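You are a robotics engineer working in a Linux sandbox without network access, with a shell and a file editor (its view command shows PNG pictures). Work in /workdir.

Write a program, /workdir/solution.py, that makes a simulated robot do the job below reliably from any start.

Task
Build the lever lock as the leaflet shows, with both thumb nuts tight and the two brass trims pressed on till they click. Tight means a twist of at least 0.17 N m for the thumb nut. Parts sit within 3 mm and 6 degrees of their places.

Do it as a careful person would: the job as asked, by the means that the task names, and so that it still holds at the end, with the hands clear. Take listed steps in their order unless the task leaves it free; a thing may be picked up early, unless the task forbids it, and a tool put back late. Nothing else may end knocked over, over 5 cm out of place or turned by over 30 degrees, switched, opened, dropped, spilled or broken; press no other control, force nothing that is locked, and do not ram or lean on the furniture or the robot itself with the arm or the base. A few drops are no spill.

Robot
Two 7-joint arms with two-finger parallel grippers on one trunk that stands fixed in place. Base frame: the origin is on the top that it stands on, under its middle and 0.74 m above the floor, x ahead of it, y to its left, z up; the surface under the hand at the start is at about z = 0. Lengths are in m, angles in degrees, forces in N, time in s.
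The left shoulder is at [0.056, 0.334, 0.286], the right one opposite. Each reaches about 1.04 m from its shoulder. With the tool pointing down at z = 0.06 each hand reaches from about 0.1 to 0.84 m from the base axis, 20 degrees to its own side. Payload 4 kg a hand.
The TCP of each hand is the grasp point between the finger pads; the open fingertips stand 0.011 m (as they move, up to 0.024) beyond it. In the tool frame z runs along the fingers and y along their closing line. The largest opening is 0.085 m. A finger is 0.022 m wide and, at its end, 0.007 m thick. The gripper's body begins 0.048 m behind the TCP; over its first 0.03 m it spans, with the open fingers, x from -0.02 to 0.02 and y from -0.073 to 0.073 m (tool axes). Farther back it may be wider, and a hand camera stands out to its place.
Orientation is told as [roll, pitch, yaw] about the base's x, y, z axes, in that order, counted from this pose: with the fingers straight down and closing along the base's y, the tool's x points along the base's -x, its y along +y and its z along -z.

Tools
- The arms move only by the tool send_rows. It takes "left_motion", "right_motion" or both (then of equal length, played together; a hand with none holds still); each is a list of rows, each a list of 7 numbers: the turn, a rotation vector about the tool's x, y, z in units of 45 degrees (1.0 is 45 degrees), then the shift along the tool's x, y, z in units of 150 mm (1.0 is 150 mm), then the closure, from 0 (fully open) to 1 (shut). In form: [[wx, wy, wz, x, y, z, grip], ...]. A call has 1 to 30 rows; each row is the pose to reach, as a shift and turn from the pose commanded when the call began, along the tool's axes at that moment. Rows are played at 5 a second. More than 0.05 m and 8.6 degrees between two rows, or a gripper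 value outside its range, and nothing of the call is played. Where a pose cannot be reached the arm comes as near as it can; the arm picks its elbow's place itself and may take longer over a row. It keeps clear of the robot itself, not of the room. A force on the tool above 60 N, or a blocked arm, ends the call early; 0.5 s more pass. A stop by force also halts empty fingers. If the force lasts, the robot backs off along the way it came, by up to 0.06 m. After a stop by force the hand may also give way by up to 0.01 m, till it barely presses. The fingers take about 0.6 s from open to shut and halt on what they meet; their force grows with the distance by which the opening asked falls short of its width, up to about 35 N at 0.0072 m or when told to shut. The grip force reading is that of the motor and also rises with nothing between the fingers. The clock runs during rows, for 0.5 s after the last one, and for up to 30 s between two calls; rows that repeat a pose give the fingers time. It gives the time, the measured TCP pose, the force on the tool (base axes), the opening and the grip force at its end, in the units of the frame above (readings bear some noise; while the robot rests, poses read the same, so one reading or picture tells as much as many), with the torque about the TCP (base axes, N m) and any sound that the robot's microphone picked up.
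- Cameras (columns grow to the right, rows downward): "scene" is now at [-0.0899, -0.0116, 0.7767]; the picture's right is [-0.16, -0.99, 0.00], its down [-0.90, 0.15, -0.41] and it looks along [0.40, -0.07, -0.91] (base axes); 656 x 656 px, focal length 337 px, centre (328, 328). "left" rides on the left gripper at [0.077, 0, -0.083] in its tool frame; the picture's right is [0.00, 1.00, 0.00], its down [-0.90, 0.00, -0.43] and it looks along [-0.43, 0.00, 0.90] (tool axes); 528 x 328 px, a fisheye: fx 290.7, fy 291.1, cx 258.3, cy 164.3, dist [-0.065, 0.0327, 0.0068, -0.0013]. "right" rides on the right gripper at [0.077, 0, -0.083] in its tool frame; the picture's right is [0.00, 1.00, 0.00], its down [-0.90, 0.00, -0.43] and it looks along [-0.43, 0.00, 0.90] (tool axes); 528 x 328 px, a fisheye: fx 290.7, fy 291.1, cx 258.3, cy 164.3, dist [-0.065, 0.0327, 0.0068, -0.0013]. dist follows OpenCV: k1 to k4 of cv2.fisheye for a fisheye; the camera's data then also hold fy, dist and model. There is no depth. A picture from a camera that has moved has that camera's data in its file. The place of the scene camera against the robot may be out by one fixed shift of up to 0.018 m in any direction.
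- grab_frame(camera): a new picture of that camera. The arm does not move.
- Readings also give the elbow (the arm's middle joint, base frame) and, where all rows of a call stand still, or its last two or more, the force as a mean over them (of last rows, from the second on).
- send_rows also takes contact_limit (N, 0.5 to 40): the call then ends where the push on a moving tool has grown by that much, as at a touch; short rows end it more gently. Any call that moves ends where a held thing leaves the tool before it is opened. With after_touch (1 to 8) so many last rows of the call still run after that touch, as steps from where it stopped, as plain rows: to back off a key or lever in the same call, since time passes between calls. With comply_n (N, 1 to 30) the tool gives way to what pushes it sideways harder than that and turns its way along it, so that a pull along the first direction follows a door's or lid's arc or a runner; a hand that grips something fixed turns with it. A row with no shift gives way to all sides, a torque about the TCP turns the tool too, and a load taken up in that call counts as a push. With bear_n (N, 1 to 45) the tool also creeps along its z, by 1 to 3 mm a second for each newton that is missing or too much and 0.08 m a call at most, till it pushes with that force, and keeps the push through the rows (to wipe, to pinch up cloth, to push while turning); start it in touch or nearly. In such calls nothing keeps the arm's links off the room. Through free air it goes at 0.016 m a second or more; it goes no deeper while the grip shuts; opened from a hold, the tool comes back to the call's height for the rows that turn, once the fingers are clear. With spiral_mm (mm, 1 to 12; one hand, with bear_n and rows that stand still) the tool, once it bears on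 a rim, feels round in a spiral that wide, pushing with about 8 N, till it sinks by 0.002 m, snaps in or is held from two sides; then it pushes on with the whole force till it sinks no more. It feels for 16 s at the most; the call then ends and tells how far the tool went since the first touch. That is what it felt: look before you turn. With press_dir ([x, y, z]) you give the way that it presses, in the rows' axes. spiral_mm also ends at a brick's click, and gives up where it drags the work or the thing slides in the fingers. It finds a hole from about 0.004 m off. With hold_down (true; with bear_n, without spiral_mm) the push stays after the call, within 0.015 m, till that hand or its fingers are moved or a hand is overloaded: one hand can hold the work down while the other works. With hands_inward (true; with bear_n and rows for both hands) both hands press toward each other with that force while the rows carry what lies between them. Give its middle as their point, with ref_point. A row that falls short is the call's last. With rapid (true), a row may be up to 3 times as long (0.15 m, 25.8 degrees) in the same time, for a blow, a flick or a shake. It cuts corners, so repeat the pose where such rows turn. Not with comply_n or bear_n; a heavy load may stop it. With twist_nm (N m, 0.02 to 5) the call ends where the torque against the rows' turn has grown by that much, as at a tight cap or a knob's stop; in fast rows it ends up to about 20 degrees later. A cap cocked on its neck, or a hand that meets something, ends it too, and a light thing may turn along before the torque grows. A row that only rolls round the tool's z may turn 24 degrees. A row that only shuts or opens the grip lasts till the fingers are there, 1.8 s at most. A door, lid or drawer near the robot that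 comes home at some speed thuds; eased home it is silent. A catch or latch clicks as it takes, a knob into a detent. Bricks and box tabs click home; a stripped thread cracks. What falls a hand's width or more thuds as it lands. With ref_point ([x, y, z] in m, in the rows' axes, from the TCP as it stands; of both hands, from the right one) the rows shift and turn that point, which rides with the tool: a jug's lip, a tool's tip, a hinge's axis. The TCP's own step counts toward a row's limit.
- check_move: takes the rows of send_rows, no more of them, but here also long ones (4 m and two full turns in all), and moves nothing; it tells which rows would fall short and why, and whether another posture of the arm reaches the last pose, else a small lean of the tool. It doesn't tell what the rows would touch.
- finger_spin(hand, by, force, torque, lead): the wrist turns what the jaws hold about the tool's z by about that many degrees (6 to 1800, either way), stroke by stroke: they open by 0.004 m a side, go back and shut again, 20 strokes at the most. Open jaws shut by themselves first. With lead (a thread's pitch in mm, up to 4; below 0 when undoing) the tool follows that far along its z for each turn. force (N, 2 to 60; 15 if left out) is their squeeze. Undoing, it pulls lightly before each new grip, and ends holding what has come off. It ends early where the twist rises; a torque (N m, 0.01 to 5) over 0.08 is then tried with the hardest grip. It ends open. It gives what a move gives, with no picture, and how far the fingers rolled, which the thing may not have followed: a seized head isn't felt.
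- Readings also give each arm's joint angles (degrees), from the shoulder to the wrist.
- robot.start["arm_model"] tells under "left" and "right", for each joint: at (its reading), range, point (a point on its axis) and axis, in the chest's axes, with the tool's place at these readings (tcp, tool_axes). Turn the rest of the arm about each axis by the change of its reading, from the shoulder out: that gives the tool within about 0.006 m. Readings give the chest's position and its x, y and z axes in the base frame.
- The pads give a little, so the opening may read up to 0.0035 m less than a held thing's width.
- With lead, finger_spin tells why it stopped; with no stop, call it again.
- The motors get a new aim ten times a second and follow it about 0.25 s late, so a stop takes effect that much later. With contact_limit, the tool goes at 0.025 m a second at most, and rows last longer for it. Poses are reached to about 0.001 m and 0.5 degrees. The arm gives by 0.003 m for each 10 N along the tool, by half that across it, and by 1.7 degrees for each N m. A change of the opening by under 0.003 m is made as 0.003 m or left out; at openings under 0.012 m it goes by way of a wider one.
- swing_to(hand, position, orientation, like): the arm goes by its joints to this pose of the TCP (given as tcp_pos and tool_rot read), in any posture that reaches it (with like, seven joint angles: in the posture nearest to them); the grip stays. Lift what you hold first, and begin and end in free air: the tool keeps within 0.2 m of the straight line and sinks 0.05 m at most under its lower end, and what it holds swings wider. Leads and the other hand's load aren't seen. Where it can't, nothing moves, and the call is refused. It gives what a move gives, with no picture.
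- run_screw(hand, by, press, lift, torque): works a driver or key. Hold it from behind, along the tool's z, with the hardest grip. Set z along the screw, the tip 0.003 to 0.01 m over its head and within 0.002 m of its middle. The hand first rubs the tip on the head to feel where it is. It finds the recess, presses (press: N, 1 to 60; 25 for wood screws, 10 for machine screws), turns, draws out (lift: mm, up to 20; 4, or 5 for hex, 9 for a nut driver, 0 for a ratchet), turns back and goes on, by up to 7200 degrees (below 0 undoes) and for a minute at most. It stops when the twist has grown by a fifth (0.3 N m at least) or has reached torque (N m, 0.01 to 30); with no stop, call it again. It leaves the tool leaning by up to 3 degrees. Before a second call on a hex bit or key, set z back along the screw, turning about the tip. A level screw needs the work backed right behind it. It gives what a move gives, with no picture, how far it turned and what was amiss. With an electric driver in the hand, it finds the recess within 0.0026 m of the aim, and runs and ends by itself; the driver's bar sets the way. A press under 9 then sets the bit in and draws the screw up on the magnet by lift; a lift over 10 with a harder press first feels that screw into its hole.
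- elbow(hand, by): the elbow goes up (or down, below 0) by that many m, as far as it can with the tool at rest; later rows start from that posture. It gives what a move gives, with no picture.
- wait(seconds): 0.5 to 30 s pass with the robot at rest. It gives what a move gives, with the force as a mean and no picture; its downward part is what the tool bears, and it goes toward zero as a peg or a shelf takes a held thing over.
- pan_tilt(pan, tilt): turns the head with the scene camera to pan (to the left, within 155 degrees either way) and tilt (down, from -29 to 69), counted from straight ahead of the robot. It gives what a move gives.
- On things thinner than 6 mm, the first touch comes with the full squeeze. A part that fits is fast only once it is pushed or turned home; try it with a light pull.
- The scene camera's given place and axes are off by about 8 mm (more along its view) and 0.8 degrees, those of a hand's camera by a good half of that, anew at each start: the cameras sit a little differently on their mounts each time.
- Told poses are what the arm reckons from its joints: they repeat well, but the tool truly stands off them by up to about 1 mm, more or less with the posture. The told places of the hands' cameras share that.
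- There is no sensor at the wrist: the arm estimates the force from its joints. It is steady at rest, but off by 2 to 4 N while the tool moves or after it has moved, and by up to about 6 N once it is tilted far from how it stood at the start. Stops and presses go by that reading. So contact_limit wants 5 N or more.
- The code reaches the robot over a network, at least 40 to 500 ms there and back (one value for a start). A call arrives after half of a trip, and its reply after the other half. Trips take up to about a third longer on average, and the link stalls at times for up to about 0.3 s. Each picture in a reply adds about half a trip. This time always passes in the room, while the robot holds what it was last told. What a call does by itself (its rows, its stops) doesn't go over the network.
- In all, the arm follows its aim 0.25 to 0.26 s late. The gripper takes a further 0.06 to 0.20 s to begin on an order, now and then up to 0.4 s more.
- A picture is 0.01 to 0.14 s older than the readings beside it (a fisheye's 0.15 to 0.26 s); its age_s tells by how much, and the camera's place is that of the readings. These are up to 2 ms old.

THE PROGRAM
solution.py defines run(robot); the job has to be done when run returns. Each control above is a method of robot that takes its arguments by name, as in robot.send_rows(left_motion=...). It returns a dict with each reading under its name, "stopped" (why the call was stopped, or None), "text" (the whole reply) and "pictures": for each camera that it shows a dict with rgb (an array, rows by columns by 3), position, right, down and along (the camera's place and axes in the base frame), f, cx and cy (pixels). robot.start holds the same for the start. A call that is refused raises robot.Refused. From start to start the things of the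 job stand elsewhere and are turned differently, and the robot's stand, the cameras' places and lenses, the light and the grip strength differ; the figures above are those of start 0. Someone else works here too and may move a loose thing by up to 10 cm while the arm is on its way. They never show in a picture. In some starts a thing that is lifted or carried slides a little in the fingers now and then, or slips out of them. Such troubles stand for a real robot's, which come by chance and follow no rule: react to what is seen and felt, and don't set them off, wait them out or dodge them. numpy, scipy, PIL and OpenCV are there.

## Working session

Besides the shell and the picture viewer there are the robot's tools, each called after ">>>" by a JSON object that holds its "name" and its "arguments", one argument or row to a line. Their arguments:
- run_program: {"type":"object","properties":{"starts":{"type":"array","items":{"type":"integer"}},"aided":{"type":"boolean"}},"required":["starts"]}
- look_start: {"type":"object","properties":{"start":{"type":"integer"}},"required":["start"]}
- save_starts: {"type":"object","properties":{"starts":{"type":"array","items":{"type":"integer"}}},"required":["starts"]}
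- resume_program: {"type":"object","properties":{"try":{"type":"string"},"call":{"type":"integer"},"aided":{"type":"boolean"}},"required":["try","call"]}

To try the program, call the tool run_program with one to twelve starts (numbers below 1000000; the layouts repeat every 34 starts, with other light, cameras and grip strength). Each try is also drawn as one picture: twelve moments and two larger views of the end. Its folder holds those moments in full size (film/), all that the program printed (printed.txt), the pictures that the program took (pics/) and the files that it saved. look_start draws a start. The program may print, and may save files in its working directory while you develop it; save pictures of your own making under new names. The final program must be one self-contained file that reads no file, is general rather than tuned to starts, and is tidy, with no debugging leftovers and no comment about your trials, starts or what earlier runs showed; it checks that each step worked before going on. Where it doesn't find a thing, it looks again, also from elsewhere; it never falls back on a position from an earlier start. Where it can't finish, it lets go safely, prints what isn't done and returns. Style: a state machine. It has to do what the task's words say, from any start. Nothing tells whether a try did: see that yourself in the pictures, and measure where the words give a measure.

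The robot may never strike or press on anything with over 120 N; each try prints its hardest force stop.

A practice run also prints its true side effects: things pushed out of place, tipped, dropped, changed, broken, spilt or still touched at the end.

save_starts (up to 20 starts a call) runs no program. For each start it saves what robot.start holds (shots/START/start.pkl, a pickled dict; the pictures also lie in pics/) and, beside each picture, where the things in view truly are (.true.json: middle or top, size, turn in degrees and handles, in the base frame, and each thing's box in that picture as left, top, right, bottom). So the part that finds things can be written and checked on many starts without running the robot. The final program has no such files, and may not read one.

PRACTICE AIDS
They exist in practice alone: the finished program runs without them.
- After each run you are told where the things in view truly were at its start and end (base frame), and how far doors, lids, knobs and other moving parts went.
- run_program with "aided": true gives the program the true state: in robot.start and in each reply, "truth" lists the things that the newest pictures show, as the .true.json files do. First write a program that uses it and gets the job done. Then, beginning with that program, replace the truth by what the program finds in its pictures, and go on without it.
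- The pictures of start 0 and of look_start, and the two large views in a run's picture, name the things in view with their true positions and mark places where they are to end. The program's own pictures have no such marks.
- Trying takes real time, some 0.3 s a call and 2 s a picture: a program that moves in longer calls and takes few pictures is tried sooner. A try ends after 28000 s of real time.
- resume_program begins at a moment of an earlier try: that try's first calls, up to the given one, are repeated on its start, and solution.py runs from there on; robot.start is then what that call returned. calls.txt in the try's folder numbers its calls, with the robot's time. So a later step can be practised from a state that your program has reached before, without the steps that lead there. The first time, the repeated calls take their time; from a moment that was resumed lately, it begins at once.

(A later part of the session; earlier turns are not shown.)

```bash
cd /workdir && cat src/40_finding.py
```

```text
# ----------------------------------------------------------------------------------------------
# Finding things in pictures
# ----------------------------------------------------------------------------------------------

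def case_guesses(picture):
    """Poses at which the picture may show the case, the likeliest first."""
    tiles = np.array(list(itertools.product(range(-100, 900, 130), range(-900, 950, 130), [0])), float)
    tiles = tiles[picture.inside(picture.project(tiles), 10)]
    found = [match(picture, CASE_OUTLINE, [planar(*tile, yaw) for yaw in range(0, 180, 6)], 75)[0] for tile in tiles]
    guesses = []
    for _, pose in sorted(found, key=lambda item: -item[0])[:5]:
        for flip in (0, 180):
            near = match(picture, CASE, [pose @ turn(z=flip + yaw) for yaw in (-3, 0, 3)], 12)[0][1]
            near = fit([picture], CASE, near, [10, 10, 3, 0, 0, 10])
            guesses.append((agreement(picture, CASE, near) + 0.15 * paper_behind(picture, near), near))
    return sorted(guesses, key=lambda item: -item[0])


def paper_behind(picture, case):
    """How bright the picture is where the leaflet stands behind a case in this pose, from 0 to 1."""
    x, z = np.meshgrid(np.linspace(-180, 180, 19), np.linspace(10, 150, 8))
    pixels = picture.project(apply(case, np.dstack([x, LEAFLET_FOOT + z * np.tan(LEAFLET_SLOPE), z])))
    return float(np.median(picture.sample(pixels).min(2))) / 255


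def locate(picture, shape, poses, radius, tint=None, others=(), step=10.0, tries=3):
    """The likeliest few poses of a thing that lies within `radius` of one of these, which are `step` degrees apart."""
    found = []
    for score, pose in match(picture, shape, poses, radius, tint)[:tries]:
        if score < 0.45 and len(poses) > 1 and tint is not None:
            break
        middle = apply(pose, shape.points.mean(0))
        about = [planar(*middle, yaw) @ shift(*-middle) @ pose for yaw in np.array([-0.4, -0.2, 0, 0.2, 0.4]) * step]
        pose = match(picture, shape, about, 6, tint)[0][1] if step else pose
        found.append(fit([picture], shape, pose, [2, 2, 0, 0, 0, 3], shift(*middle), others))
    return found


def large_things(picture, shape):
    """Poses at which a large flat thing may lie anywhere in the picture."""
    rough = match(picture.levelled(2.5), shape, [planar(*picture.eye[:2], 0, yaw) for yaw in range(0, 360, 5)], 330)
    return [locate(picture, shape, [pose @ turn(z=flip) for flip in (0, 180)], 20, step=8, tries=1)[0] for _, pose in rough[:2]]


def patches(picture, colour, taken=0):
    """Points on the bench where the picture shows patches of this colour outside the `taken` pixels, the clearest first."""
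    thinnest = np.ones([int({"coil": 3, "steel": 7}.get(colour, 4) / picture.grain) + 1] * 2)
    smooth = cv2.GaussianBlur(cv2.morphologyEx(picture.tint(colour) * (1 - taken), cv2.MORPH_OPEN, thinnest), (0, 0), 3 / picture.grain)
    rows, columns = np.nonzero((smooth == cv2.dilate(smooth, np.ones((5, 5)))) & (smooth > 0.25))
    order = np.argsort(-smooth[rows, columns])
    points = picture.on_plane(np.c_[columns, rows][order].astype(float), 12)
    return spaced(points[length(points - picture.eye) < 480], 18)


def lying_keys(picture, heights):
    """Points at which the picture may show the key lying flat at one of these heights, the likeliest first."""
    poses = [planar(*picture.eye[:2], z, yaw) @ rest for z in heights for rest in KEY.rests for yaw in range(0, 360, 8)]
    return spaced([apply(pose, KEY.middle) for _, pose in match(picture.levelled(1.5), KEY.shape, poses, 200)], 25)


def meet(pictures, kind, pose, radius):
    """Slides the part over each picture and puts it where the lines of sight meet; gives a score and that pose."""
    middle, scores, points = apply(pose, kind.shape.points.mean(0)), [], []
    for picture in pictures:
        score, moved = (match(picture, kind.shape, [pose], radius, picture.tint(kind.colour)) or [(0, pose)])[0]
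        scores.append(score)
        points.append(middle + (moved - pose)[:3, 3])
    rays = unit(np.array(points) - [picture.eye for picture in pictures])
    across = 1.002 * np.eye(3) - rays[:, None] * rays[..., None]
    point = np.linalg.solve(across.sum(0), np.einsum("nij,nj->i", across, points))
    miss = length(np.einsum("nij,nj->ni", across, point - points)).max()
    return np.mean(scores) - 0.04 * max(0, miss - 1), shift(*(point - middle)) @ pose


def attitudes(pictures, kind, point, radius, count):
    """The likeliest poses of a part that lies anyhow near the point: each on one of its sides, and tilted to fit best."""
    sides = [planar(*point, yaw) @ side @ shift(*-kind.middle) for side in kind.sides
             for yaw in np.arange(0, 360 / (kind.turns if abs(side[2, 2]) > 0.9 else 1), np.clip(400 / kind.radius, 8, 20))]
    begun = []
    for _, pose in sorted((meet(pictures, kind, pose, radius) for pose in sides), key=lambda item: -item[0]):
        if len(begun) < count and all(apart(pose @ twin, old)[1] > 35 for old in begun for twin in kind.twins):
            begun.append(pose)
            best = meet(pictures, kind, pose, 5)
            for angle, axis in itertools.product((22, 14, 8), np.eye(3)):
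                tilted = (best[1] @ kind.turned(*axis * way) for way in (angle, -angle))
                best = max(best, *(meet(pictures, kind, pose, 4) for pose in tilted), key=lambda item: item[0])
            yield pose, best[1]


def settled(kind, pose, relief):
    """The pose near this one in which the part lies lowest on the relief."""
    middle = apply(pose, kind.middle)
    tilts = Rotation.from_rotvec(grid(np.arange(-12, 13), np.arange(-12, 13), 0), degrees=True)
    points = (apply(pose, kind.shape.points[::2]) - middle) @ tilts.as_matrix().transpose(0, 2, 1)
    sinks = relief.headroom(points * (0.93, 0.93, 1) + middle)
    best = np.argmax(sinks - 0.3 * tilts.magnitude())
    return shift(*middle - sinks[best] * UP) @ turn(*tilts[best].as_rotvec(degrees=True)) @ shift(*-middle) @ pose


def likeness(picture, kind, pose, others=()):
    """How well the picture bears out a part in this pose, by its edges and its colour: 0 to 1."""
    shown = picture.shows(apply(pose, kind.shape.points[::4]), others).mean()
    edges = agreement(picture, kind.shape, pose, others)
    if kind in BOARDS:
        top = np.dstack(np.meshgrid(*np.linspace(kind.shape.low, kind.shape.high, 12)[1:-1, :2].T, BOARD))
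        red, _, blue = np.moveaxis(picture.sample(picture.project(apply(pose, top))), 2, 0)
        edges *= np.interp(np.mean(red > 1.25 * blue), (0.2, 0.5), (0.5, 1.05))
    if shown < 0.3 or kind.colour is None:
        return (1.5 if kind is KEY else 1.3) * edges * min(1.0, 0.2 + shown)
    body, tint = picture.silhouette(kind.shape, pose), picture.tint(kind.colour)
    rim = int(2 * picture.focal[0] / length(pose[:3, 3] - picture.eye)) + 1
    around = cv2.dilate(body, None, iterations=2 * rim) > cv2.dilate(body, None, iterations=rim // 2)
    colour = tint[body > 0].mean() - (0.5 if kind is FOLLOWER else 1) * tint[around].mean()
    return float(colour if kind is SPRING else (edges + colour) / 2) * min(1.0, 0.2 + shown)


def see_case(picture, guess, radius, others=(), shape=CASE):
    """The case's pose in the picture, sought within `radius` of the guess, and how well it fits."""
    if radius:
        yaws = np.arange(-(radius // 6), radius // 6 + 1) * 2
        guess = match(picture, CASE, [guess @ turn(z=yaw) for yaw in yaws], radius)[0][1]
    for spread in ([5, 5, 3, 0.5, 0.5, 3], [2, 2, 1, 0.3, 0.3, 1]):
        guess = fit([picture], shape, guess, spread, others=others)
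    return guess, agreement(picture, shape, guess, others)


def see_spindle(picture, pose):
    """How far the knob is turned from this pose, by the outline of its square spindle's tip; and a weight for that."""
    near, head = (cv2.dilate(picture.silhouette(shape, pose), None, iterations=margin)
                  for shape, margin in ((KNOB_SPINDLE, 4), (KNOB_HEAD, 2)))
    pixels, colours = np.argwhere(near > head)[:, ::-1], picture.image[near > head]
    if not picture.shows(apply(pose, [(0, 0, 0), (0, 0, 3)]), [(KNOB_HEAD, pose)]).all():
        return 0.0, 0.0

    def misfit(values):
        square = apply(pose @ turn(z=values[0]), KNOB_SPINDLE.solids[0][0][0])
        square = np.roll(square, 1 - np.argmin(length(square - picture.eye)), 0)[:3]
        outline = picture.project(np.r_[square[:1] + 10 * pose[:3, 2], square, square[2:] + 10 * pose[:3, 2]]) + values[1:3]
        normals = unit(np.diff(outline, axis=0))[:, ::-1] * (-1, 1)
        outside = (pixels @ normals.T - np.sum(outline[1:] * normals, 1)).max(1)
        terms = np.c_[np.ones(len(pixels)), pixels - outline[2], np.tanh(values[3] - outside)]
        return (colours - terms @ np.linalg.lstsq(terms, colours, rcond=None)[0]).ravel()

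    best = min((least_squares(misfit, [yaw, 0, 0, 0], x_scale=[5, 1, 1, 1], loss="soft_l1", f_scale=2, max_nfev=15)
                for yaw in (-30, 0, 30)), key=lambda result: result.cost)
    doubt = np.abs(best.fun).mean() / np.abs(colours - np.median(colours, 0)).mean()
    return wrap(best.x[0], 90), min(1.5, (0.23 * unit(picture.eye - pose[:3, 3]) @ pose[:3, 2] / doubt) ** 2)


def see_held(picture, kind, held, trust):
    """The pose, in the tool's axes, of a part that was last known to be held in the given one; and how well it fits.

    A pose to which it may have slid must fit better by `trust`. The key shows too little of itself to tell."""
    grip, before = picture.tool @ shift(z=tip_depth(picture.opening) - 5), picture.tool @ held
    guesses = [before] if kind is KEY else [before, *slides(picture, kind.shape, before, grip)]
    fits = [fit([picture], kind.shape, guess, [1, 0.4, 0.7, 0.5, 1, 2], grip) for guess in guesses]
    worths = [likeness(picture, kind, pose) + trust * (rank == 0) for rank, pose in enumerate(fits)]
    note("held", np.array(worths))
    pose = fits[np.argmax(worths)]
    if kind is KNOB:
        pose = pose @ turn(z=yaw_of(inverse(pose) @ before))
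    return inverse(picture.tool) @ pose, max(worths)


class Part:
    """A part as it was last seen, from where, and how sure that sighting is.

    One that has `strayed` need not rest in its usual way; `views` are the close pictures taken of it where it lies."""

    def __init__(self, kind, pose, worth=1.0, eye=None, strayed=False):
        self.kind, self.pose, self.worth, self.strayed, self.views = kind, pose, worth, strayed, []
        self.eye = self.middle + 200 * UP if eye is None else eye

    @property
    def distance(self):
        return length(self.eye - self.middle)

    def seated(self, height):
        """The pose on the same line of sight in which the part rests at this height."""
        ray = self.eye - self.middle
        return shift(*ray * (height - apply(self.pose, self.kind.shape.points)[:, 2].min()) / ray[2]) @ self.pose

    @property
    def middle(self):
        return apply(self.pose, self.kind.middle)

    @property
    def points(self):
        return apply(self.pose, self.kind.shape.points[::3])

    def covers(self, picture, point):
        """Whether the picture shows this part where it would show the point."""
        return Delaunay(picture.project(self.points)).find_simplex(picture.project(point)) >= 0

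    def overlaps(self, other):
        gap = length(self.middle - other.middle)
        if self.strayed or other.strayed:
            return self.kind is other.kind and gap < self.kind.radius
        if gap > self.kind.radius + other.kind.radius or (self.kind in BOARDS) != (other.kind in BOARDS):
            return False
        return any(np.mean(Delaunay(a.points[:, :2]).find_simplex(b.points[:, :2]) >= 0) > 0.2
                   for a, b in ((self, other), (other, self)))


class Bench:
    """What is known of the bench: the case with the parts fitted so far, the boards and the loose parts."""

    SURE, DOUBTFUL = 0.55, 0.3

    def __init__(self, case, room):
        self.case, self.room = case, room
        self.fitted, self.loose, self.refuted, self.strayed = [], [], [], None

    @property
    def wanted(self):
        return BOARDS + [kind for kind, _ in STEPS[len(self.fitted):]]

    def of_kind(self, *kinds):
        return [part for part in self.loose if part.kind in kinds]

    def missing(self):
        """The kinds of which not all parts have been seen for sure."""
        sure = [part.kind for part in self.loose if part.worth > self.SURE]
        return [kind for kind in dict.fromkeys(self.wanted) if sure.count(kind) < self.wanted.count(kind)]

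    def lock(self):
        """The case and the fitted parts, as shapes with their poses."""
        return [(CASE, self.case), *((kind.shape, pose) for kind, pose in self.fitted_in_place())]

    def fitted_in_place(self):
        return [(kind, self.case @ place) for kind, place in self.fitted]

    def assembly(self):
        return Assembly([(CASE, np.eye(4)), *((kind.shape, place) for kind, place in self.fitted)])

    def spots(self):
        """A grid of points over the part of the bench where parts may lie."""
        spots = apply(self.case, grid(range(-480, 401, 30), range(-330, 391, 30), 8))
        return spots[(self.room.workplace(spots) > 10) & (self.room.robot(spots) > 10)]

    def things(self, without=None):
        """The lock and the loose parts, as shapes with their poses."""
        return self.lock() + [(part.kind.shape, part.pose) for part in self.loose if part is not without]

    def ours(self, points):
        """Which points lie on this kit's share of the bench."""
        x, y, _ = np.moveaxis(apply(self.room.back, points), -1, 0)
        return (x > -500) & (x < 410) & (y > -365) & (self.room.workplace(points) > -5) & (self.room.robot(points) > 0)

    def in_case(self, points):
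        return np.all(np.abs(apply(inverse(self.case), points)[..., :2]) < (85, 73), -1)

    def support(self, kind, eye, point):
        """The heights at which a part seen from the eye in line with the point may rest, the likeliest first."""
        for board in self.of_kind(*BOARDS):
            top, shape = 2 * BOARD if board.kind is LEVER_BOARD and kind in LEVERS else BOARD, board.kind.shape
            share = (top + kind.middle[2] - point[2]) / (eye[2] - point[2])
            local = apply(inverse(board.pose), point + (eye - point) * share)
            inside = min(*(local - shape.low)[:2], *(shape.high - local)[:2])
            if inside > -4:
                return [top] if inside > 4 else [top, 0]
        return [0]

    def share_shown(self, picture, part):
        points = part.points[::5]
        tall = [(other.kind.shape, other.pose) for other in self.of_kind(KEY, KNOB) if other is not part]
        return np.mean(picture.shows(points, [(CASE, self.case), *tall]) & self.room.in_sight(picture.eye, points, picture.balls))

    def rate(self, picture, kind, pose):
        part = Part(kind, pose, 0.0, picture.eye)
        if self.ours(part.points).mean() > 0.6 and self.in_case(part.points).mean() < 0.3:
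            clear = self.room.in_sight(picture.eye, part.points[::5], picture.balls).mean()
            part.worth = likeness(picture, kind, pose, [(CASE, self.case)]) * (1 + clear) / 2
        return part

    def track(self, picture, part):
        """The part as the picture shows it, if it has hardly moved."""
        kind = part.kind
        if kind is KEY and tilt_of(part.pose) < 20 and self.of_kind(KEY_BOARD):
            pose = self.of_kind(KEY_BOARD)[0].pose @ KEY_STAND
            return self.rate(picture, KEY, fit([picture], KEY.shape, pose, [0.5, 0.5, 0, 0, 0, 1]))
        pose = locate(picture, kind.shape, [part.pose], 6, picture.tint(kind.colour), [(CASE, self.case)], step=8 if kind.radius > 30 else 20)[0]
        return self.rate(picture, kind, pose)

    def recognise(self, picture, kind, point):
        """The part of this kind that best explains the patch at the point."""
        found = [Part(kind, np.eye(4), 0.0)]
        for height, (rank, rest) in itertools.product(self.support(kind, picture.eye, point), enumerate(kind.rests)):
            turns = kind.turns if abs(rest[2, 2]) > 0.99 else 1
            yaws = np.arange(0, 360 / turns, 15 if kind.radius < 25 else 10) if turns < ROUND else [0]
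            middle = picture.on_plane(picture.project(point), height + apply(rest, kind.middle)[2])
            poses = [planar(*middle[:2], height, yaw) @ rest for yaw in yaws]
            for pose in locate(picture, kind.shape, poses, kind.radius, picture.tint(kind.colour), [(CASE, self.case)],
                               step=12 * (turns < ROUND), tries=2):
                found.append(self.rate(picture, kind, pose))
                found[-1].worth -= 0.05 * (rank > 0)
        return max(found, key=lambda part: part.worth)

    def measure(self, picture, part):
        """The part as this close picture shows it, together with the earlier ones if it has not moved since."""
        now = self.track(picture, part)
        if part.kind.colour:
            now = max(now, self.recognise(picture, part.kind, part.middle), key=lambda sighting: sighting.worth)
        now.views = [picture, *(part.views if length(now.middle - part.middle) < 6 else [])]
        if len(now.views) > 1:
            now.pose = fit(now.views, part.kind.shape, now.pose, [2, 2, 0, 0, 0, 3], shift(*now.middle), [(CASE, self.case)])
        return now

    def confirm(self, picture, part):
        """The part, whose pose is well known, as this picture shows it."""
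        pose = fit([picture], part.kind.shape, part.pose, [1.5, 1.5, 0, 0, 0, 2], shift(*part.middle), self.lock())
        return Part(part.kind, pose, likeness(picture, part.kind, pose, self.lock()))

    def work_out(self, pictures, kind, point, radius, count=6, without=None):
        """The part that best explains what the pictures show near the point, if it may lie anyhow and on anything."""
        things = self.lock() + [(part.kind.shape, part.pose) for part in self.loose
                                if part.worth > self.SURE and not part.strayed and part is not without]
        relief, found = Relief(point, things), []

        def weigh(pose, at_rest):
            for spread in [[2, 2, 0.3, 0, 0, 4]] if at_rest else [[3, 3, 3, 6, 6, 6]] * 2:
                pose = fit(pictures, kind.shape, pose, spread, shift(*apply(pose, kind.middle)), things)
            if kind is SPRING:
                pose = pose @ kind.turned(x=-np.degrees(np.arctan2(pose[2, 1], pose[2, 2])))
            part = Part(kind, pose, 0.06 * at_rest - 0.04 * (kind.tilt(pose) > 140), pictures[-1].eye, strayed=True)
            sunk, gap = np.mean(relief.headroom(part.points[:, None]) < -2), relief.headroom(part.points, 1.5)
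            part.worth += np.mean([likeness(picture, kind, pose, things) for picture in pictures])
            part.worth -= 0.8 * sunk + np.clip(0.015 * (gap - 2), 0, 0.25) + np.mean(~self.ours(part.points))
            found.append(part)

        def weigh_both(plain, tilted):
            weigh(tilted, False)
            for pose in (plain, found[-1].pose):
                weigh(meet(pictures[:1], kind, settled(kind, pose, relief), 6)[1], True)

        for poses in attitudes(pictures, kind, point, radius, count):
            weigh_both(*poses)
        if kind is KEY:
            weigh_both(*[max(found, key=lambda part: part.worth).pose @ turn(z=180)] * 2)
        return max(found, key=lambda part: part.worth)

    def identify(self, pictures, part):
        """The part as these close pictures show it: as it was thought to lie, or anyhow near there or at a lead."""
        kind, lock = part.kind, self.lock()
        pose = fit(pictures, kind.shape, part.pose, [2, 2, 0, 0, 0, 4], shift(*part.middle), lock)
        worth = np.mean([likeness(picture, kind, pose, lock) for picture in pictures])
        found = [Part(kind, pose, worth, pictures[-1].eye, strayed=True)]
        for point in spaced([part.middle, *itertools.islice(self.leads(pictures[0], kind), 4)], 25):
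            found.append(self.work_out(pictures, kind, point, 22, without=part))
            if max(sighting.worth for sighting in found) > 0.6:
                break
        note("identify", np.array([sighting.worth for sighting in found]))
        return max(found, key=lambda sighting: sighting.worth)

    def sits(self, pictures, kind, place):
        """The pose, in the case's axes, in which the pictures show the part in its place; None if they do not."""
        others, found = self.lock(), []
        for picture in pictures:
            case, _ = see_case(picture, self.case, 0, [(kind.shape, self.case @ place)], self.assembly())
            pose = fit([picture], kind.shape, case @ place, [1.5, 1.5, 0.5, 0.5, 0.5, 3], others=others)
            worth = agreement(picture, kind.shape, pose, others) + likeness(picture, kind, pose, others)
            note("sits", worth, (inverse(case @ place) @ pose)[:3, 3], rotation_vector(inverse(case @ place) @ pose))
            show(picture, [(self.assembly(), case), (kind.shape, pose)])
            found.append((worth, level(inverse(case) @ pose, place[2, 3])))
        worth, pose = max(found, key=lambda item: item[0])
        least = 1.15 if kind in (*LEVERS, *TRIMS, COVER) else 0.75
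        return pose if worth > least and np.all(apart(pose, place) < (2.6, 5)) else None

    def leads(self, picture, kind):
        """Points at which the picture may show a part of this kind that has strayed, the likeliest first."""
        if kind is COVER:
            points = [apply(pose, kind.middle) for pose in large_things(picture, kind.shape)]
        elif kind is KEY:
            points = lying_keys(picture, (2, LID + 3))[:6]
        else:
            known = self.fitted_in_place() + [(part.kind, part.pose) for part in self.loose if part.worth > self.SURE]
            alike = {"brass": "yellow", "yellow": "brass"}.get(kind.colour), kind.colour
            masks = [picture.silhouette(other.shape, pose) for other, pose in known if other.colour and other.colour in alike]
            taken = cv2.dilate(np.max([0 * picture.rgb[..., 0], *masks], 0), None, iterations=3)
            points = patches(picture, kind.colour, taken)
        for point in points:
            ray = picture.on_plane(picture.project(point), np.arange(80.0, 5, -2)[:, None])
            point = ray[np.argmax(np.r_[Relief(point, self.things()).headroom(ray[:-1, None]) < 6, True])]
            if self.ours(point) and self.room.in_sight(picture.eye, point[None], picture.balls) and picture.shows(point[None]):
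                yield point

    def search(self, picture, kinds):
        """Adds the parts of these kinds that the picture shows in places not yet accounted for."""
        for kind in kinds:
            if kind is KEY and self.of_kind(KEY_BOARD):
                self.add([self.track(picture, Part(KEY, KEY_STAND))])
            if kind is self.strayed:
                self.add([self.work_out([picture], kind, point, min(kind.radius, 40), 3)
                          for point in itertools.islice(self.leads(picture, kind), 5)])
            if kind.colour is None and kind is not KEY:
                self.add([self.rate(picture, kind, pose) for pose in large_things(picture, kind.shape)])
        for colour in COLOURS:
            if any(kind.colour == colour for kind in kinds):
                alike = [kind for kind in dict.fromkeys(self.wanted) if kind.colour == colour]
                points = patches(picture, colour)
                points = points[self.ours(points) & ~self.in_case(points) & picture.shows(points, [(CASE, self.case)])]
                for point in points[self.room.in_sight(picture.eye, points, picture.balls)][:12]:
                    sure = [part for part in self.loose if part.worth > self.SURE and part.kind not in BOARDS]
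                    if not any(part.covers(picture, point) for part in sure):
                        self.add([self.recognise(picture, kind, point) for kind in alike])

    def add(self, sightings):
        """Keeps the surest sightings that do not overlap, as many of each kind as are wanted."""
        for part in sightings:
            part.strayed = part.kind is self.strayed
        sightings, self.loose = self.loose + sightings, []
        for part in sorted(sightings, key=lambda part: -part.worth):
            room = self.wanted.count(part.kind) > len(self.of_kind(part.kind))
            refuted = sum((old.kind, old.strayed) == (part.kind, part.strayed) and length(old.middle - part.middle) < 15
                          for old in self.refuted)
            if room and part.worth > self.DOUBTFUL + 0.25 * refuted and not any(map(part.overlaps, self.loose)):
                self.loose.append(part)

    def replace(self, part, *parts):
        self.loose = [*parts, *(other for other in self.loose if other is not part)]

    def refute(self, part):
        """Forgets a part that is not where it was thought to be."""
        self.replace(part)
        self.refuted.append(part)

    def observe(self, picture, known=None):
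        """Checks the known parts that the picture shows, but for the `known` one, and looks for the missing ones."""
        for part in sorted(self.loose, key=lambda part: part.kind not in BOARDS):
            distance = length(part.middle - picture.eye)
            steady = part is known or part.strayed
            if not steady and distance < max(part.distance, 260) and self.share_shown(picture, part) > 0.85:
                now = self.track(picture, part)
                if now.worth > min(part.worth, self.SURE) and now.distance < part.distance + 40:
                    part.pose, part.worth, part.eye = now.pose, now.worth, now.eye
                elif now.worth < self.DOUBTFUL + 0.1:
                    part.worth = min(part.worth, self.DOUBTFUL + 0.01)
        sought = []
        while kinds := [kind for kind in self.missing() if kind not in sought]:
            self.search(picture, kinds)
            sought += kinds
        for part in self.loose:
            heights = self.support(part.kind, part.eye, part.middle)
            steady = part is known or part.strayed or part.kind in BOARDS
            if not steady and all(length(part.seated(z) - part.pose).max() > 1 for z in heights):
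                part.pose = part.seated(heights[0])
```

```bash
cd /workdir && cat src/50_limb.py src/60_arm.py
```

```text
# ----------------------------------------------------------------------------------------------
# The arms' kinematics, and routes that keep clear of the workplace and the robot
# ----------------------------------------------------------------------------------------------

class Trouble(Exception):
    """A step did not go as planned."""


class NoWay(Trouble):
    """No safe motion was found; nothing has been touched."""


class Slipped(Trouble):
    """The part is no longer between the fingers."""


class Stuck(Exception):
    """The job cannot be finished."""


def tool_at(point, yaw, lean=0.0):
    """A tool pose that points down; a positive lean tips the wrist toward the hand's camera."""
    return planar(*point, yaw) @ turn(y=-lean) @ DOWN


def between(start, end, share):
    pose = start @ turn(*rotation_vector(inverse(start) @ end) * share)
    pose[:3, 3] = start[:3, 3] + (end[:3, 3] - start[:3, 3]) * share
    return pose


def zyz(rotation, flipped):
    """Three angles about z, y and z again; `flipped` picks the set whose middle angle is negative."""
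    r, sign = rotation, -1 if flipped else 1
    return np.degrees([np.arctan2(sign * r[1, 2], sign * r[0, 2]), sign * np.arccos(np.clip(r[2, 2], -1, 1)),
                       np.arctan2(sign * r[2, 1], -sign * r[2, 0])])


class Limb:
    """One arm's joints, from the model that the robot tells."""

    def __init__(self, model, chest):
        self.points, self.axes = (np.array(model["point"]) + chest) * 1000, unit(np.array(model["axis"]))
        self.at, self.limit = np.array(model["at"]), np.array(model["range"])[:, 1]
        self.tool = shift(*(np.array(model["tcp"]) + chest) * 1000)
        self.tool[:3, :3] = Rotation.from_matrix(np.array(model["tool_axes"]).T).as_matrix()
        sign = -np.sign(self.axes[0, 2])
        self.signs = np.array([-sign, 1, sign, 1, sign, 1, sign])
        self.shoulder = np.r_[self.points[0, :2], self.points[1, 2]]
        self.upper = abs((self.points[3] - self.points[1]) @ self.axes[2])
        self.fore = abs((self.points[5] - self.points[3]) @ self.axes[4])
        self.hand = abs((self.tool[:3, 3] - self.points[5]) @ self.axes[6])

    def frames(self, joints):
        """Each joint's point and axis, and the tool's pose."""
        motion, points, axes = np.eye(4), [], []
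        for point, axis, angle in zip(self.points, self.axes, joints - self.at):
            points.append(apply(motion, point))
            axes.append(motion[:3, :3] @ axis)
            step = turn(*axis * angle)
            step[:3, 3] = point - step[:3, :3] @ point
            motion = motion @ step
        return np.array(points), np.array(axes), motion @ self.tool

    def bearing(self, point):
        return float(np.degrees(np.arctan2(*(point[:2] - self.shoulder[:2])[::-1])))

    def bend(self, tool):
        """The elbow's angle for this tool pose; 0 or 180 where it is out of reach."""
        span = length(tool[:3, 3] - self.hand * tool[:3, 2] - self.shoulder)
        cosine = (span ** 2 - self.upper ** 2 - self.fore ** 2) / (2 * self.upper * self.fore)
        return float(np.degrees(np.arccos(np.clip(cosine, -1, 1))))

    def sketch(self, tool, swivel=0.0, flipped=False):
        """Rough joint angles for the pose, with the elbow swung aside by `swivel` from straight up."""
        bend = self.bend(tool)
        way = unit(tool[:3, 3] - self.hand * tool[:3, 2] - self.shoulder)
        up = turn(*way * swivel)[:3, :3] @ unit(UP - way * way[2])
        rise = np.arctan2(self.fore * np.sin(np.radians(bend)), self.upper + self.fore * np.cos(np.radians(bend)))
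        z, y = np.cos(rise) * way + np.sin(rise) * up, np.cross(up, way)
        upper = np.c_[np.cross(y, z), y, z]
        shoulder = min(zyz(upper, False), zyz(upper, True), key=lambda angles: abs(angles[2]))
        wrist = zyz((upper @ turn(y=bend)[:3, :3]).T @ (tool @ turn(z=180))[:3, :3], flipped)
        return np.r_[shoulder, bend, wrist] * self.signs

    def solve(self, joints, tool):
        """The joint angles next to the given ones that reach the pose."""
        for _ in range(3):
            points, axes, now = self.frames(joints)
            slopes = np.r_[np.radians(np.cross(axes, now[:3, 3] - points)).T, 5 * axes.T]
            error = np.r_[tool[:3, 3] - now[:3, 3], 5 * rotation_vector(tool @ inverse(now))]
            joints = joints + slopes.T @ np.linalg.solve(slopes @ slopes.T + 0.01 * np.eye(6), error)
        return joints

    def within(self, joints):
        return bool(np.all(np.abs(joints) <= self.limit - 1) and joints[3] >= 10 and abs(joints[5]) >= 8)

    def easy(self, joints):
        """Whether the posture keeps away from the joints' ends and from a straight elbow or wrist."""
        within = np.all(np.abs(joints) <= self.limit - (10, 5, 10, 2.5, 10, 5, 12))
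        return bool(within and joints[3] >= 22 and abs(joints[5]) >= 14)


# Balls (x, y, z, radius) round the hand, in the tool's axes; the last five stand for the wide open fingers.
HAND_BALLS = np.array([(0, 0, -260, 48), (0, 0, -210, 45), (0, 0, -160, 43), (0, 0, -115, 42),
                       (58, 22, -155, 30), (58, -22, -155, 30), (80, 0, -100, 22), (-42, 0, -102, 26),
                       (0, 50, -75, 26), (0, -50, -75, 26), (0, 48, -15, 30), (0, -48, -15, 30), (0, 0, 0, 26)])
TRAVEL_HEIGHT, CARRY_HEIGHT = 110, 30
LEAFLET_FOOT, LEAFLET_SLOPE, LEAFLET_TOP, WALL = 242, np.radians(30), 262, 440


def hand_balls(tool, load=NO_LOAD):
    balls = np.r_[HAND_BALLS, load]
    return np.c_[apply(tool, balls[:, :3]), balls[:, 3]]


def arm_balls(limb, joints, load=NO_LOAD):
    """Balls round the upper arm (the first seven), the forearm (the next five), the hand and its load."""
    points, _, tool = limb.frames(joints)
    return np.r_[np.c_[np.linspace(points[1], points[3], 7), np.full(7, 58)],
                 np.c_[np.linspace(points[3], points[5], 6)[1:], np.full(5, 54)], hand_balls(tool, load)]


def ball_gap(first, second):
    return float((cdist(first[:, :3], second[:, :3]) - first[:, 3:] - second[:, 3]).min())


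def raised(tool, load=NO_LOAD, height=TRAVEL_HEIGHT + 4):
    """The pose straight above this one from which hand and load pass over all that lies on the bench."""
    balls = hand_balls(tool, load)
    return shift(z=max(0.0, height - (balls[:, 2] - balls[:, 3]).min())) @ tool


def corner(*gaps):
    """The distance from a corner, given the distances from its faces."""
    return length(np.maximum(np.stack(gaps, -1), 0)) + np.minimum(np.max(gaps, 0), 0)


class Room:
    """What stands round the case (wall, leaflets, the neighbours' kits) and the robot's fixed parts."""

    def __init__(self, case, limbs):
        self.back = inverse(case)
        self.posts = [((0, 0), 24, 900), ((0, 0), 49, 45), ((0, 0), 36, 100), *((limb.shoulder[:2], 50, 335) for limb in limbs)]

    def workplace(self, points):
        """Each point's distance from the workplace's fixed things."""
        x, y, z = np.moveaxis(apply(self.back, points), -1, 0)
        before = (LEAFLET_FOOT - y) * np.cos(LEAFLET_SLOPE) + z * np.sin(LEAFLET_SLOPE)
        beside = np.min([np.abs(x - 2) - 218, 425 - x, x + 620], 0)
        leaflets = corner(np.maximum(before, z - LEAFLET_TOP), beside)
        return np.min([WALL - y, leaflets, corner(410 - x, z - 50), corner(x + 560, z - 130)], 0)

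    def robot(self, points):
        """Each point's distance from the arms' feet and from the trunk with its plate and leaning mast."""
        x, y, z = np.moveaxis(points, -1, 0)
        plate = corner(np.abs(x + 19) - 92, np.abs(y) - 27, np.abs(z - 100) - 7)
        mast = corner(np.hypot(x + 0.28 * (z - 106), y) - 22, 100 - z)
        return np.min([plate, mast, *(corner(length(points[..., :2] - place) - radius, z - top)
                                      for place, radius, top in self.posts)], 0)

    def clearance(self, points):
        """The least distance of these points from the room and the robot's fixed parts as they rise."""
        points = points + np.array([0, 50, 100])[:, None, None] * UP
        return min(self.workplace(points).min(), self.robot(points).min() - 3)

    def in_sight(self, eye, points, balls):
        """Which points are hidden from the eye neither by the room nor by the robot."""
        rays = np.linspace(points, eye, 30)[1:-5]
        gaps = [self.robot(rays), self.workplace(rays), *(length(rays - ball[:3]) - ball[3] for ball in balls)]
        return np.min(gaps, (0, 1)) > 0

    def gap(self, balls):
        """An arm's least distance from the room, the robot's fixed parts and itself."""
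        centres, radii = balls[:, :3], balls[:, 3]
        return min((self.workplace(centres) - radii).min(), (self.robot(centres[3:]) - radii[3:]).min(),
                   ball_gap(balls[:5], balls[12:]))

    def stance(self, limb, tools, roomy=False):
        """Postures along the tool poses, taken one after the other; None if there are no easy, clear ones.

        If `roomy`, there must be space to spare, even for wide open fingers."""
        gap, balls = (20, slice(None)) if roomy else (4, slice(-5))
        for flipped, swivel in itertools.product((False, True), (0, 12, -12, 25, -25, 40, -40)):
            if not all(limb.easy(limb.sketch(tool, swivel, flipped)) for tool in (tools[-1], tools[0])):
                continue
            path = [limb.solve(limb.sketch(tools[0], swivel, flipped), tools[0])]
            for start, end in zip(tools, tools[1:]):
                path += [limb.solve(path[-1], between(start, end, 0.5))]
                path += [limb.solve(path[-1], end)]
            if all(limb.easy(joints) and self.gap(arm_balls(limb, joints)[balls]) >= gap for joints in path):
                return path
        return None

    def route(self, limb, start, goal, load=NO_LOAD, other=None, effort=2500):
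        """Postures to swing through from start to goal, and the balls swept; None if there is no way."""
        def gap(joints):
            balls = arm_balls(limb, joints, load)
            return min(self.gap(balls), np.inf if other is None else ball_gap(balls, other) - 20,
                       (balls[:, 2] - balls[:, 3]).min() - TRAVEL_HEIGHT + 20)

        def leg(a, b):
            return np.linspace(a, b, int(np.abs(b - a).max() / 5) + 3)

        def clear(a, b, least=10):
            return all(gap(joints) >= min(least, *(ends + length(joints - [start, goal]) / 4)) for joints in leg(a, b)[::-1])

        ends = np.array([gap(start), gap(goal)]) - 2
        plain = (way for way in self._detours(limb, start, goal, (200, 340, 480)) if all(clear(*ab, 15) for ab in zip(way, way[1:])))
        way = next(plain, None) or self._explore(limb, start, goal, clear, effort)
        if way is None:
            return None
        return ([joints for ab in zip(way, way[1:]) for joints in self._hops(limb, *ab)],
                np.concatenate([arm_balls(limb, joints, load) for ab in zip(way, way[1:]) for joints in leg(*ab)]))

    @staticmethod
    def _explore(limb, start, goal, clear, effort):
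        """A way of clear legs, found by growing a tree of postures from each end; None if the trees do not meet."""
        random, trees = np.random.default_rng(), ([[start]], [[goal]])
        for count in range(effort):
            point = limb.shoulder + apply(turn(z=random.uniform(0, 360)), random.uniform((80, 0, -130), (480, 0, 280)))
            aim = limb.sketch(tool_at(point, *random.uniform((0, -30), (360, 30))), random.uniform(-50, 50), count % 5 == 0)
            branch = min(trees[count % 2], key=lambda branch: length(branch[-1] - aim))
            step = branch[-1] + (aim - branch[-1]) * min(1, random.uniform(15, 90) / length(aim - branch[-1]))
            if limb.within(step) and clear(branch[-1], step):
                trees[count % 2].append([*branch, step])
                rest = min(trees[1 - count % 2], key=lambda branch: length(branch[-1] - step))
                if clear(rest[-1], step):
                    left, way = [*branch, step, *rest[::-1]][::-1 if count % 2 else 1], [start]
                    while len(left) > 1:
                        left = left[next((k for k in range(len(left) - 1, 1, -1) if clear(left[0], left[k])), 1):]
                        way.append(left[0])
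                    return way
        return None

    def skim(self, limb, start, goal, load, points, relief):
        """Postures a short way apart that take these points of hand and load just over the relief, from above the
        start to above the goal, and the balls swept; None if there is no such way."""
        def gap(joints):
            return min(self.gap(arm_balls(limb, joints, load)[:-len(load) - 5]),
                       8 + self.clearance(apply(limb.frames(joints)[2], points[::9])))

        ends = [gap(joints) - 2 for joints in (start, goal)]
        steepest = max(180 - tilt_of(limb.frames(joints)[2]) for joints in (start, goal)) + 12
        for way in self._detours(limb, start, goal, (90,)):
            legs = [np.linspace(a, b, 4 * int(self._stride(limb, a, b) / 45 + 1) + 1)[1:] for a, b in zip(way, way[1:])]
            path = np.concatenate([[start], *legs])
            tools = np.array([limb.frames(joints)[2] for joints in path])
            if max(180 - tilt_of(tool) for tool in tools) > steepest:
                continue
            swept = points @ tools[:, :3, :3].transpose(0, 2, 1) + tools[:, None, :3, 3]
            heights = tools[:, 2, 3] + np.maximum(CARRY_HEIGHT - swept[..., 2].min(1), 10 - relief.headroom(swept, 12))
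            stops = [limb.solve(path[k], shift(z=heights[max(k - 4, 0):k + 5].max() - tools[k, 2, 3]) @ tools[k])
                     for k in range(0, len(path), 4)]
            if all(limb.within(joints) and gap(joints) >= min(15, *np.add(ends, length(joints - [stops[0], stops[-1]]) / 3))
                   for joints in stops):
                return stops, np.concatenate([arm_balls(limb, joints, load) for joints in stops])
        return None

    @staticmethod
    def _stride(limb, start, goal):
        """About how many mm the hand and its load travel in a swing."""
        tools = [limb.frames(joints)[2] for joints in np.linspace(start, goal, 5)]
        return sum(apart(a, b) @ (1, 1.3) for a, b in zip(tools, tools[1:]))

    @staticmethod
    def tucked(limb, joints, radius, height):
        """The posture with the hand upright at this radius and height, facing the way that these joints do."""
        bearing = np.radians(limb.bearing(limb.frames(joints)[0][5]))
        point = [*limb.shoulder[:2] + radius * np.array([np.cos(bearing), np.sin(bearing)]), height]
        return np.r_[limb.sketch(tool_at(point, 0))[:6], joints[6]]

    def _detours(self, limb, start, goal, heights):
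        """Sequences of postures from start to goal, the shortest first."""
        ways = [[start, goal]]
        radii = [length(limb.frames(joints)[0][5, :2] - limb.shoulder[:2]) for joints in (start, goal)]
        for radius, height in itertools.product((None, 420, 300, 220, 170, 130), heights):
            a, b = (self.tucked(limb, joints, radius or min(own, 620), height) for joints, own in zip((start, goal), radii))
            ways += [start, (a + b) / 2, goal], [start, a, goal], [start, b, goal], [start, a, b, goal]
        return sorted((way for way in ways if all(map(limb.within, way[1:-1]))),
                      key=lambda way: np.abs(np.diff(way, axis=0)).max(1).sum())

    def _hops(self, limb, start, goal):
        """Splits a swing until the tool keeps near the straight line in each part, but not where the wrist is straight."""
        a, b, c = (limb.frames(joints)[2][:3, 3] for joints in np.linspace(start, goal, 3))
        if length(b - (a + c) / 2) < 120 and b[2] > min(a[2], c[2]) - 25:
            return [goal]
        middle = max((start + (goal - start) * share for share in (0.5, 0.35, 0.65)), key=lambda joints: min(abs(joints[5]), 14))
        return self._hops(limb, start, middle) + self._hops(limb, middle, goal)


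# ----------------------------------------------------------------------------------------------
# The robot's controls
# ----------------------------------------------------------------------------------------------

class Arm:
    def __init__(self, cell, side):
        self.cell, self.side = cell, side
        self.limb = Limb(cell.reading["arm_model"][side], np.array(cell.reading["chest position"]))
        self.aim, self.asked_opening = self.tool, WIDE
        self.mount, self.frames = CAMERA_MOUNT, []
        self.load, self.gripped = NO_LOAD, None
        self.lens = self.picture(cell.reading["pictures"][side])

    def read(self, name):
        return np.array(self.cell.reading[f"{self.side}_{name}"], float)

    @property
    def tool(self):
        pose = shift(*self.read("tcp_pos") * 1000)
        pose[:3, :3] = Rotation.from_euler("xyz", self.read("tool_rot"), degrees=True).as_matrix()
        return pose @ DOWN

    @property
    def opening(self):
        return float(self.read("width")) * 1000

    @property
    def joints(self):
        return self.read("joint angles")

    @property
    def twist(self):
        """The torque round the upright on the hand, in N m: the mean of its reading and of what the arm's give tells."""
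        return (self.read("wrist_torque")[2] + yaw_of(self.tool @ inverse(self.aim)) / 1.7) / 2

    @property
    def balls(self):
        return arm_balls(self.limb, self.joints, self.load)

    def play(self, poses, opening=None, **options):
        """Plays one row for each pose, with one opening or one for each; tells why the call was stopped, if it was."""
        openings = np.broadcast_to(self.asked_opening if opening is None else opening, len(poses))
        self.asked_opening = float(openings[-1])
        steps = [inverse(self.aim) @ pose for pose in poses]
        rows = np.c_[[rotation_vector(step) / 45 for step in steps], [step[:3, 3] / 150 for step in steps],
                     np.clip(1 - openings / WIDE, 0, 1)].tolist()
        reply = self.cell.call("send_rows", **{f"{self.side}_motion": rows}, **options)
        astray = length(self.tool[:3, 3] - poses[-1][:3, 3]) > 15
        if reply["stopped"] and "row's line" in reply["stopped"]:
            way = poses[-1][:3, 3] - self.aim[:3, 3]
            self.aim = between(self.aim, poses[-1], (self.tool[:3, 3] - self.aim[:3, 3]) @ way / (way @ way + 1e-9))
        else:
            self.aim = self.tool if reply["stopped"] or astray else poses[-1]
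        self.check_grip(reply)
        return reply["stopped"]

    def check_grip(self, reply):
        if self.gripped and ("left the tool" in (reply["stopped"] or "") or self.opening < 2):
            self.load, self.gripped = NO_LOAD, None
            raise Slipped(f"it slipped out of the {self.side} hand")
        if self.gripped and self.opening < self.gripped - 3.5:
            self.gripped = self.opening
            raise Trouble(f"it has turned in the {self.side} hand")

    def move(self, target, opening=None, step=45.0, rest=0, **options):
        """Goes straight to the target, `step` mm a row."""
        start, change = self.aim, inverse(self.aim) @ target
        count = int(max(length(change[:3, 3]) / step, length(rotation_vector(change)) / 8)) + 1
        poses = [between(start, target, (row + 1) / count) for row in range(count)] + [target] * rest
        for first in range(0, len(poses), 30):
            stopped = self.play(poses[first:first + 30], opening, **options)
            if stopped:
                return stopped
        return None

    def feel(self, target, step=1.2):
        """Goes gently toward the target, until something stops it twice."""
        for _ in range(2):
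            if not self.move(target, step=step, contact_limit=6) or length(self.aim[:3, 3] - target[:3, 3]) < 1.5:
                return

    def open(self, opening=WIDE):
        self.load, self.gripped = NO_LOAD, None
        if opening != self.asked_opening:
            self.play([self.aim] * 3, opening)

    def close_on(self, width):
        """Shuts the fingers; tells whether they met something of this width."""
        self.play([self.aim] * 3, 0)
        return self.holds(width)

    def holds(self, width):
        return abs(self.opening - width + 0.5) < 2.5

    def swing(self, joints, tool=None):
        """Goes by the joints to this posture; a short swing that is refused is made in rows."""
        tool = self.limb.frames(joints)[2] if tool is None else tool
        angles = Rotation.from_matrix((tool @ DOWN)[:3, :3]).as_euler("xyz", degrees=True)
        try:
            reply = self.cell.call("swing_to", hand=self.side, position=(tool[:3, 3] / 1000).tolist(),
                                   orientation=angles.tolist(), like=joints.tolist())
        except NoWay:
            if np.abs(joints - self.joints).max() > 25:
                raise
            stopped = self.move(tool, step=15, contact_limit=15)
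        else:
            stopped = reply["stopped"]
            self.aim = self.tool if stopped else tool
            self.check_grip(reply)
        if stopped or length(self.tool[:3, 3] - tool[:3, 3]) > 15:
            raise Trouble(f"the {self.side} arm was stopped on its way")

    def rise(self):
        above = raised(self.aim, self.load)
        if above[2, 3] > self.aim[2, 3] + 3:
            self.move(above, step=25)

    def picture(self, frame):
        """The frame as a picture from this hand; the first ones with open fingers also place the camera."""
        if self.opening > WIDE - 0.6 and len(self.frames) < 8:
            mount, worth = measure_mount([*self.frames, frame], self.mount if self.frames else None)
            if worth > 0.62:
                self.mount, self.frames = mount, [*self.frames, frame]
        picture = Picture(frame, self.side, self.tool, self.opening)
        picture.pose = self.tool @ self.mount
        return picture

    def look(self):
        time.sleep(0.3)
        picture = self.picture(self.cell.call("grab_frame", camera=self.side)["pictures"][self.side])
        picture.balls = np.r_[self.balls[:12], self.cell.other(self).balls]
        return picture


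class Cell:
    """The robot with both arms, in its room."""

    def __init__(self, robot):
        self.robot, self.reading = robot, robot.start
        self.arms = [Arm(self, side) for side in ("left", "right")]
        self.room, self.sounds = None, []

    def call(self, name, **arguments):
        try:
            reply = getattr(self.robot, name)(**arguments)
        except self.robot.Refused as refusal:
            raise NoWay(f"{name} was refused: {refusal}") from None
        if "left_tcp_pos" in reply:
            self.reading = reply
        self.sounds += [line[6:].strip() for line in reply["text"].splitlines() if line.startswith("heard:")]
        return reply

    def other(self, arm):
        return self.arms[arm is self.arms[0]]

    def travel(self, arm, tools, roomy=False):
        """Takes the hand to the first pose, in a posture from which it can go straight on to the others."""
        path = self.room.stance(arm.limb, tools, roomy)
        if path is None:
            raise NoWay(f"the {arm.side} hand does not reach there")
        arm.rise()
        route = self.room.route(arm.limb, arm.joints, path[0], arm.load)
        if route is None:
            raise NoWay(f"the {arm.side} hand finds no way there")
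        stops, swept = route
        self.make_way(self.other(arm), np.concatenate([swept, *(arm_balls(arm.limb, joints) for joints in path)]))
        for joints in stops[:-1]:
            arm.swing(joints)
        arm.swing(stops[-1], tools[0])

    def passes(self, arm, tool):
        """Whether the arm can go straight to this pose from where it is, clear of the room and the other arm."""
        joints = arm.joints
        for share in np.linspace(0.2, 1, 5):
            joints = arm.limb.solve(joints, between(arm.aim, tool, share))
            balls = arm_balls(arm.limb, joints, arm.load)
            if not arm.limb.easy(joints) or min(self.room.gap(balls), ball_gap(balls, self.other(arm).balls) - 15) < 8:
                return False
        return True

    def bring(self, arm, tools, points, things):
        """Like `travel`, for a hand whose load, with these points, is to stay low over the things on the bench."""
        path = self.room.stance(arm.limb, tools)
        ends = np.array([arm.aim[:3, 3], tools[0][:3, 3]])
        relief = Relief(ends.mean(0), things, length(ends[1] - ends[0]) / 2 + 350)
        route = path and self.room.skim(arm.limb, arm.joints, path[0], arm.load, points, relief)
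        if not route:
            note("high carry")
            return self.travel(arm, [raised(tools[0], arm.load), *tools])
        stops, swept = route
        self.make_way(self.other(arm), np.concatenate([swept, *(arm_balls(arm.limb, joints) for joints in path)]))
        arm.move(shift(z=max(0, arm.limb.frames(stops[0])[2][2, 3] - arm.aim[2, 3])) @ arm.aim, step=8)
        for joints in stops[1:]:
            arm.swing(joints)

    def make_way(self, arm, swept):
        """Parks the arm clear of the swept balls, if it is among them."""
        enough = min(35, ball_gap(arm.balls[:1], swept) - 8)
        if ball_gap(arm.balls, swept) > enough:
            return
        arm.rise()
        spots = []
        for bearing, radius, height in itertools.product(range(-160, 161, 16), (130, 200, 300, 420, 560), (340, 480)):
            joints = self.room.tucked(arm.limb, np.r_[bearing, 20, 0, 90, 0, 70, arm.joints[6]], radius, height)
            balls = arm_balls(arm.limb, joints, arm.load)
            gap = ball_gap(balls, swept)
            if gap > enough and self.room.gap(balls) > 20 and arm.limb.within(joints):
                behind = any(self.room.gap(arm_balls(arm.limb, share)) < 0 for share in np.linspace(joints, [0, *joints[1:]], 12))
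                spots.append((np.abs(joints - arm.joints).max() - 0.4 * min(gap, 250) + 150 * behind, joints))
        spots = [joints for _, joints in sorted(spots, key=lambda spot: spot[0])]
        for joints, effort in (*zip(spots[:20], itertools.repeat(0)), *zip(spots[:9:4], itertools.repeat(1000))):
            route = self.room.route(arm.limb, arm.joints, joints, arm.load, self.other(arm).balls, effort)
            if route:
                for stop in route[0]:
                    arm.swing(stop)
                return
        raise NoWay(f"the {arm.side} arm cannot make way")

    def stand_back(self, point):
        """Takes each arm away from the point and from the other arm, as far as that can be done."""
        for arm in self.arms:
            with contextlib.suppress(NoWay):
                self.make_way(arm, np.r_[[[*point, 200]], self.other(arm).balls[4:] + (0, 0, 0, 60)])
```

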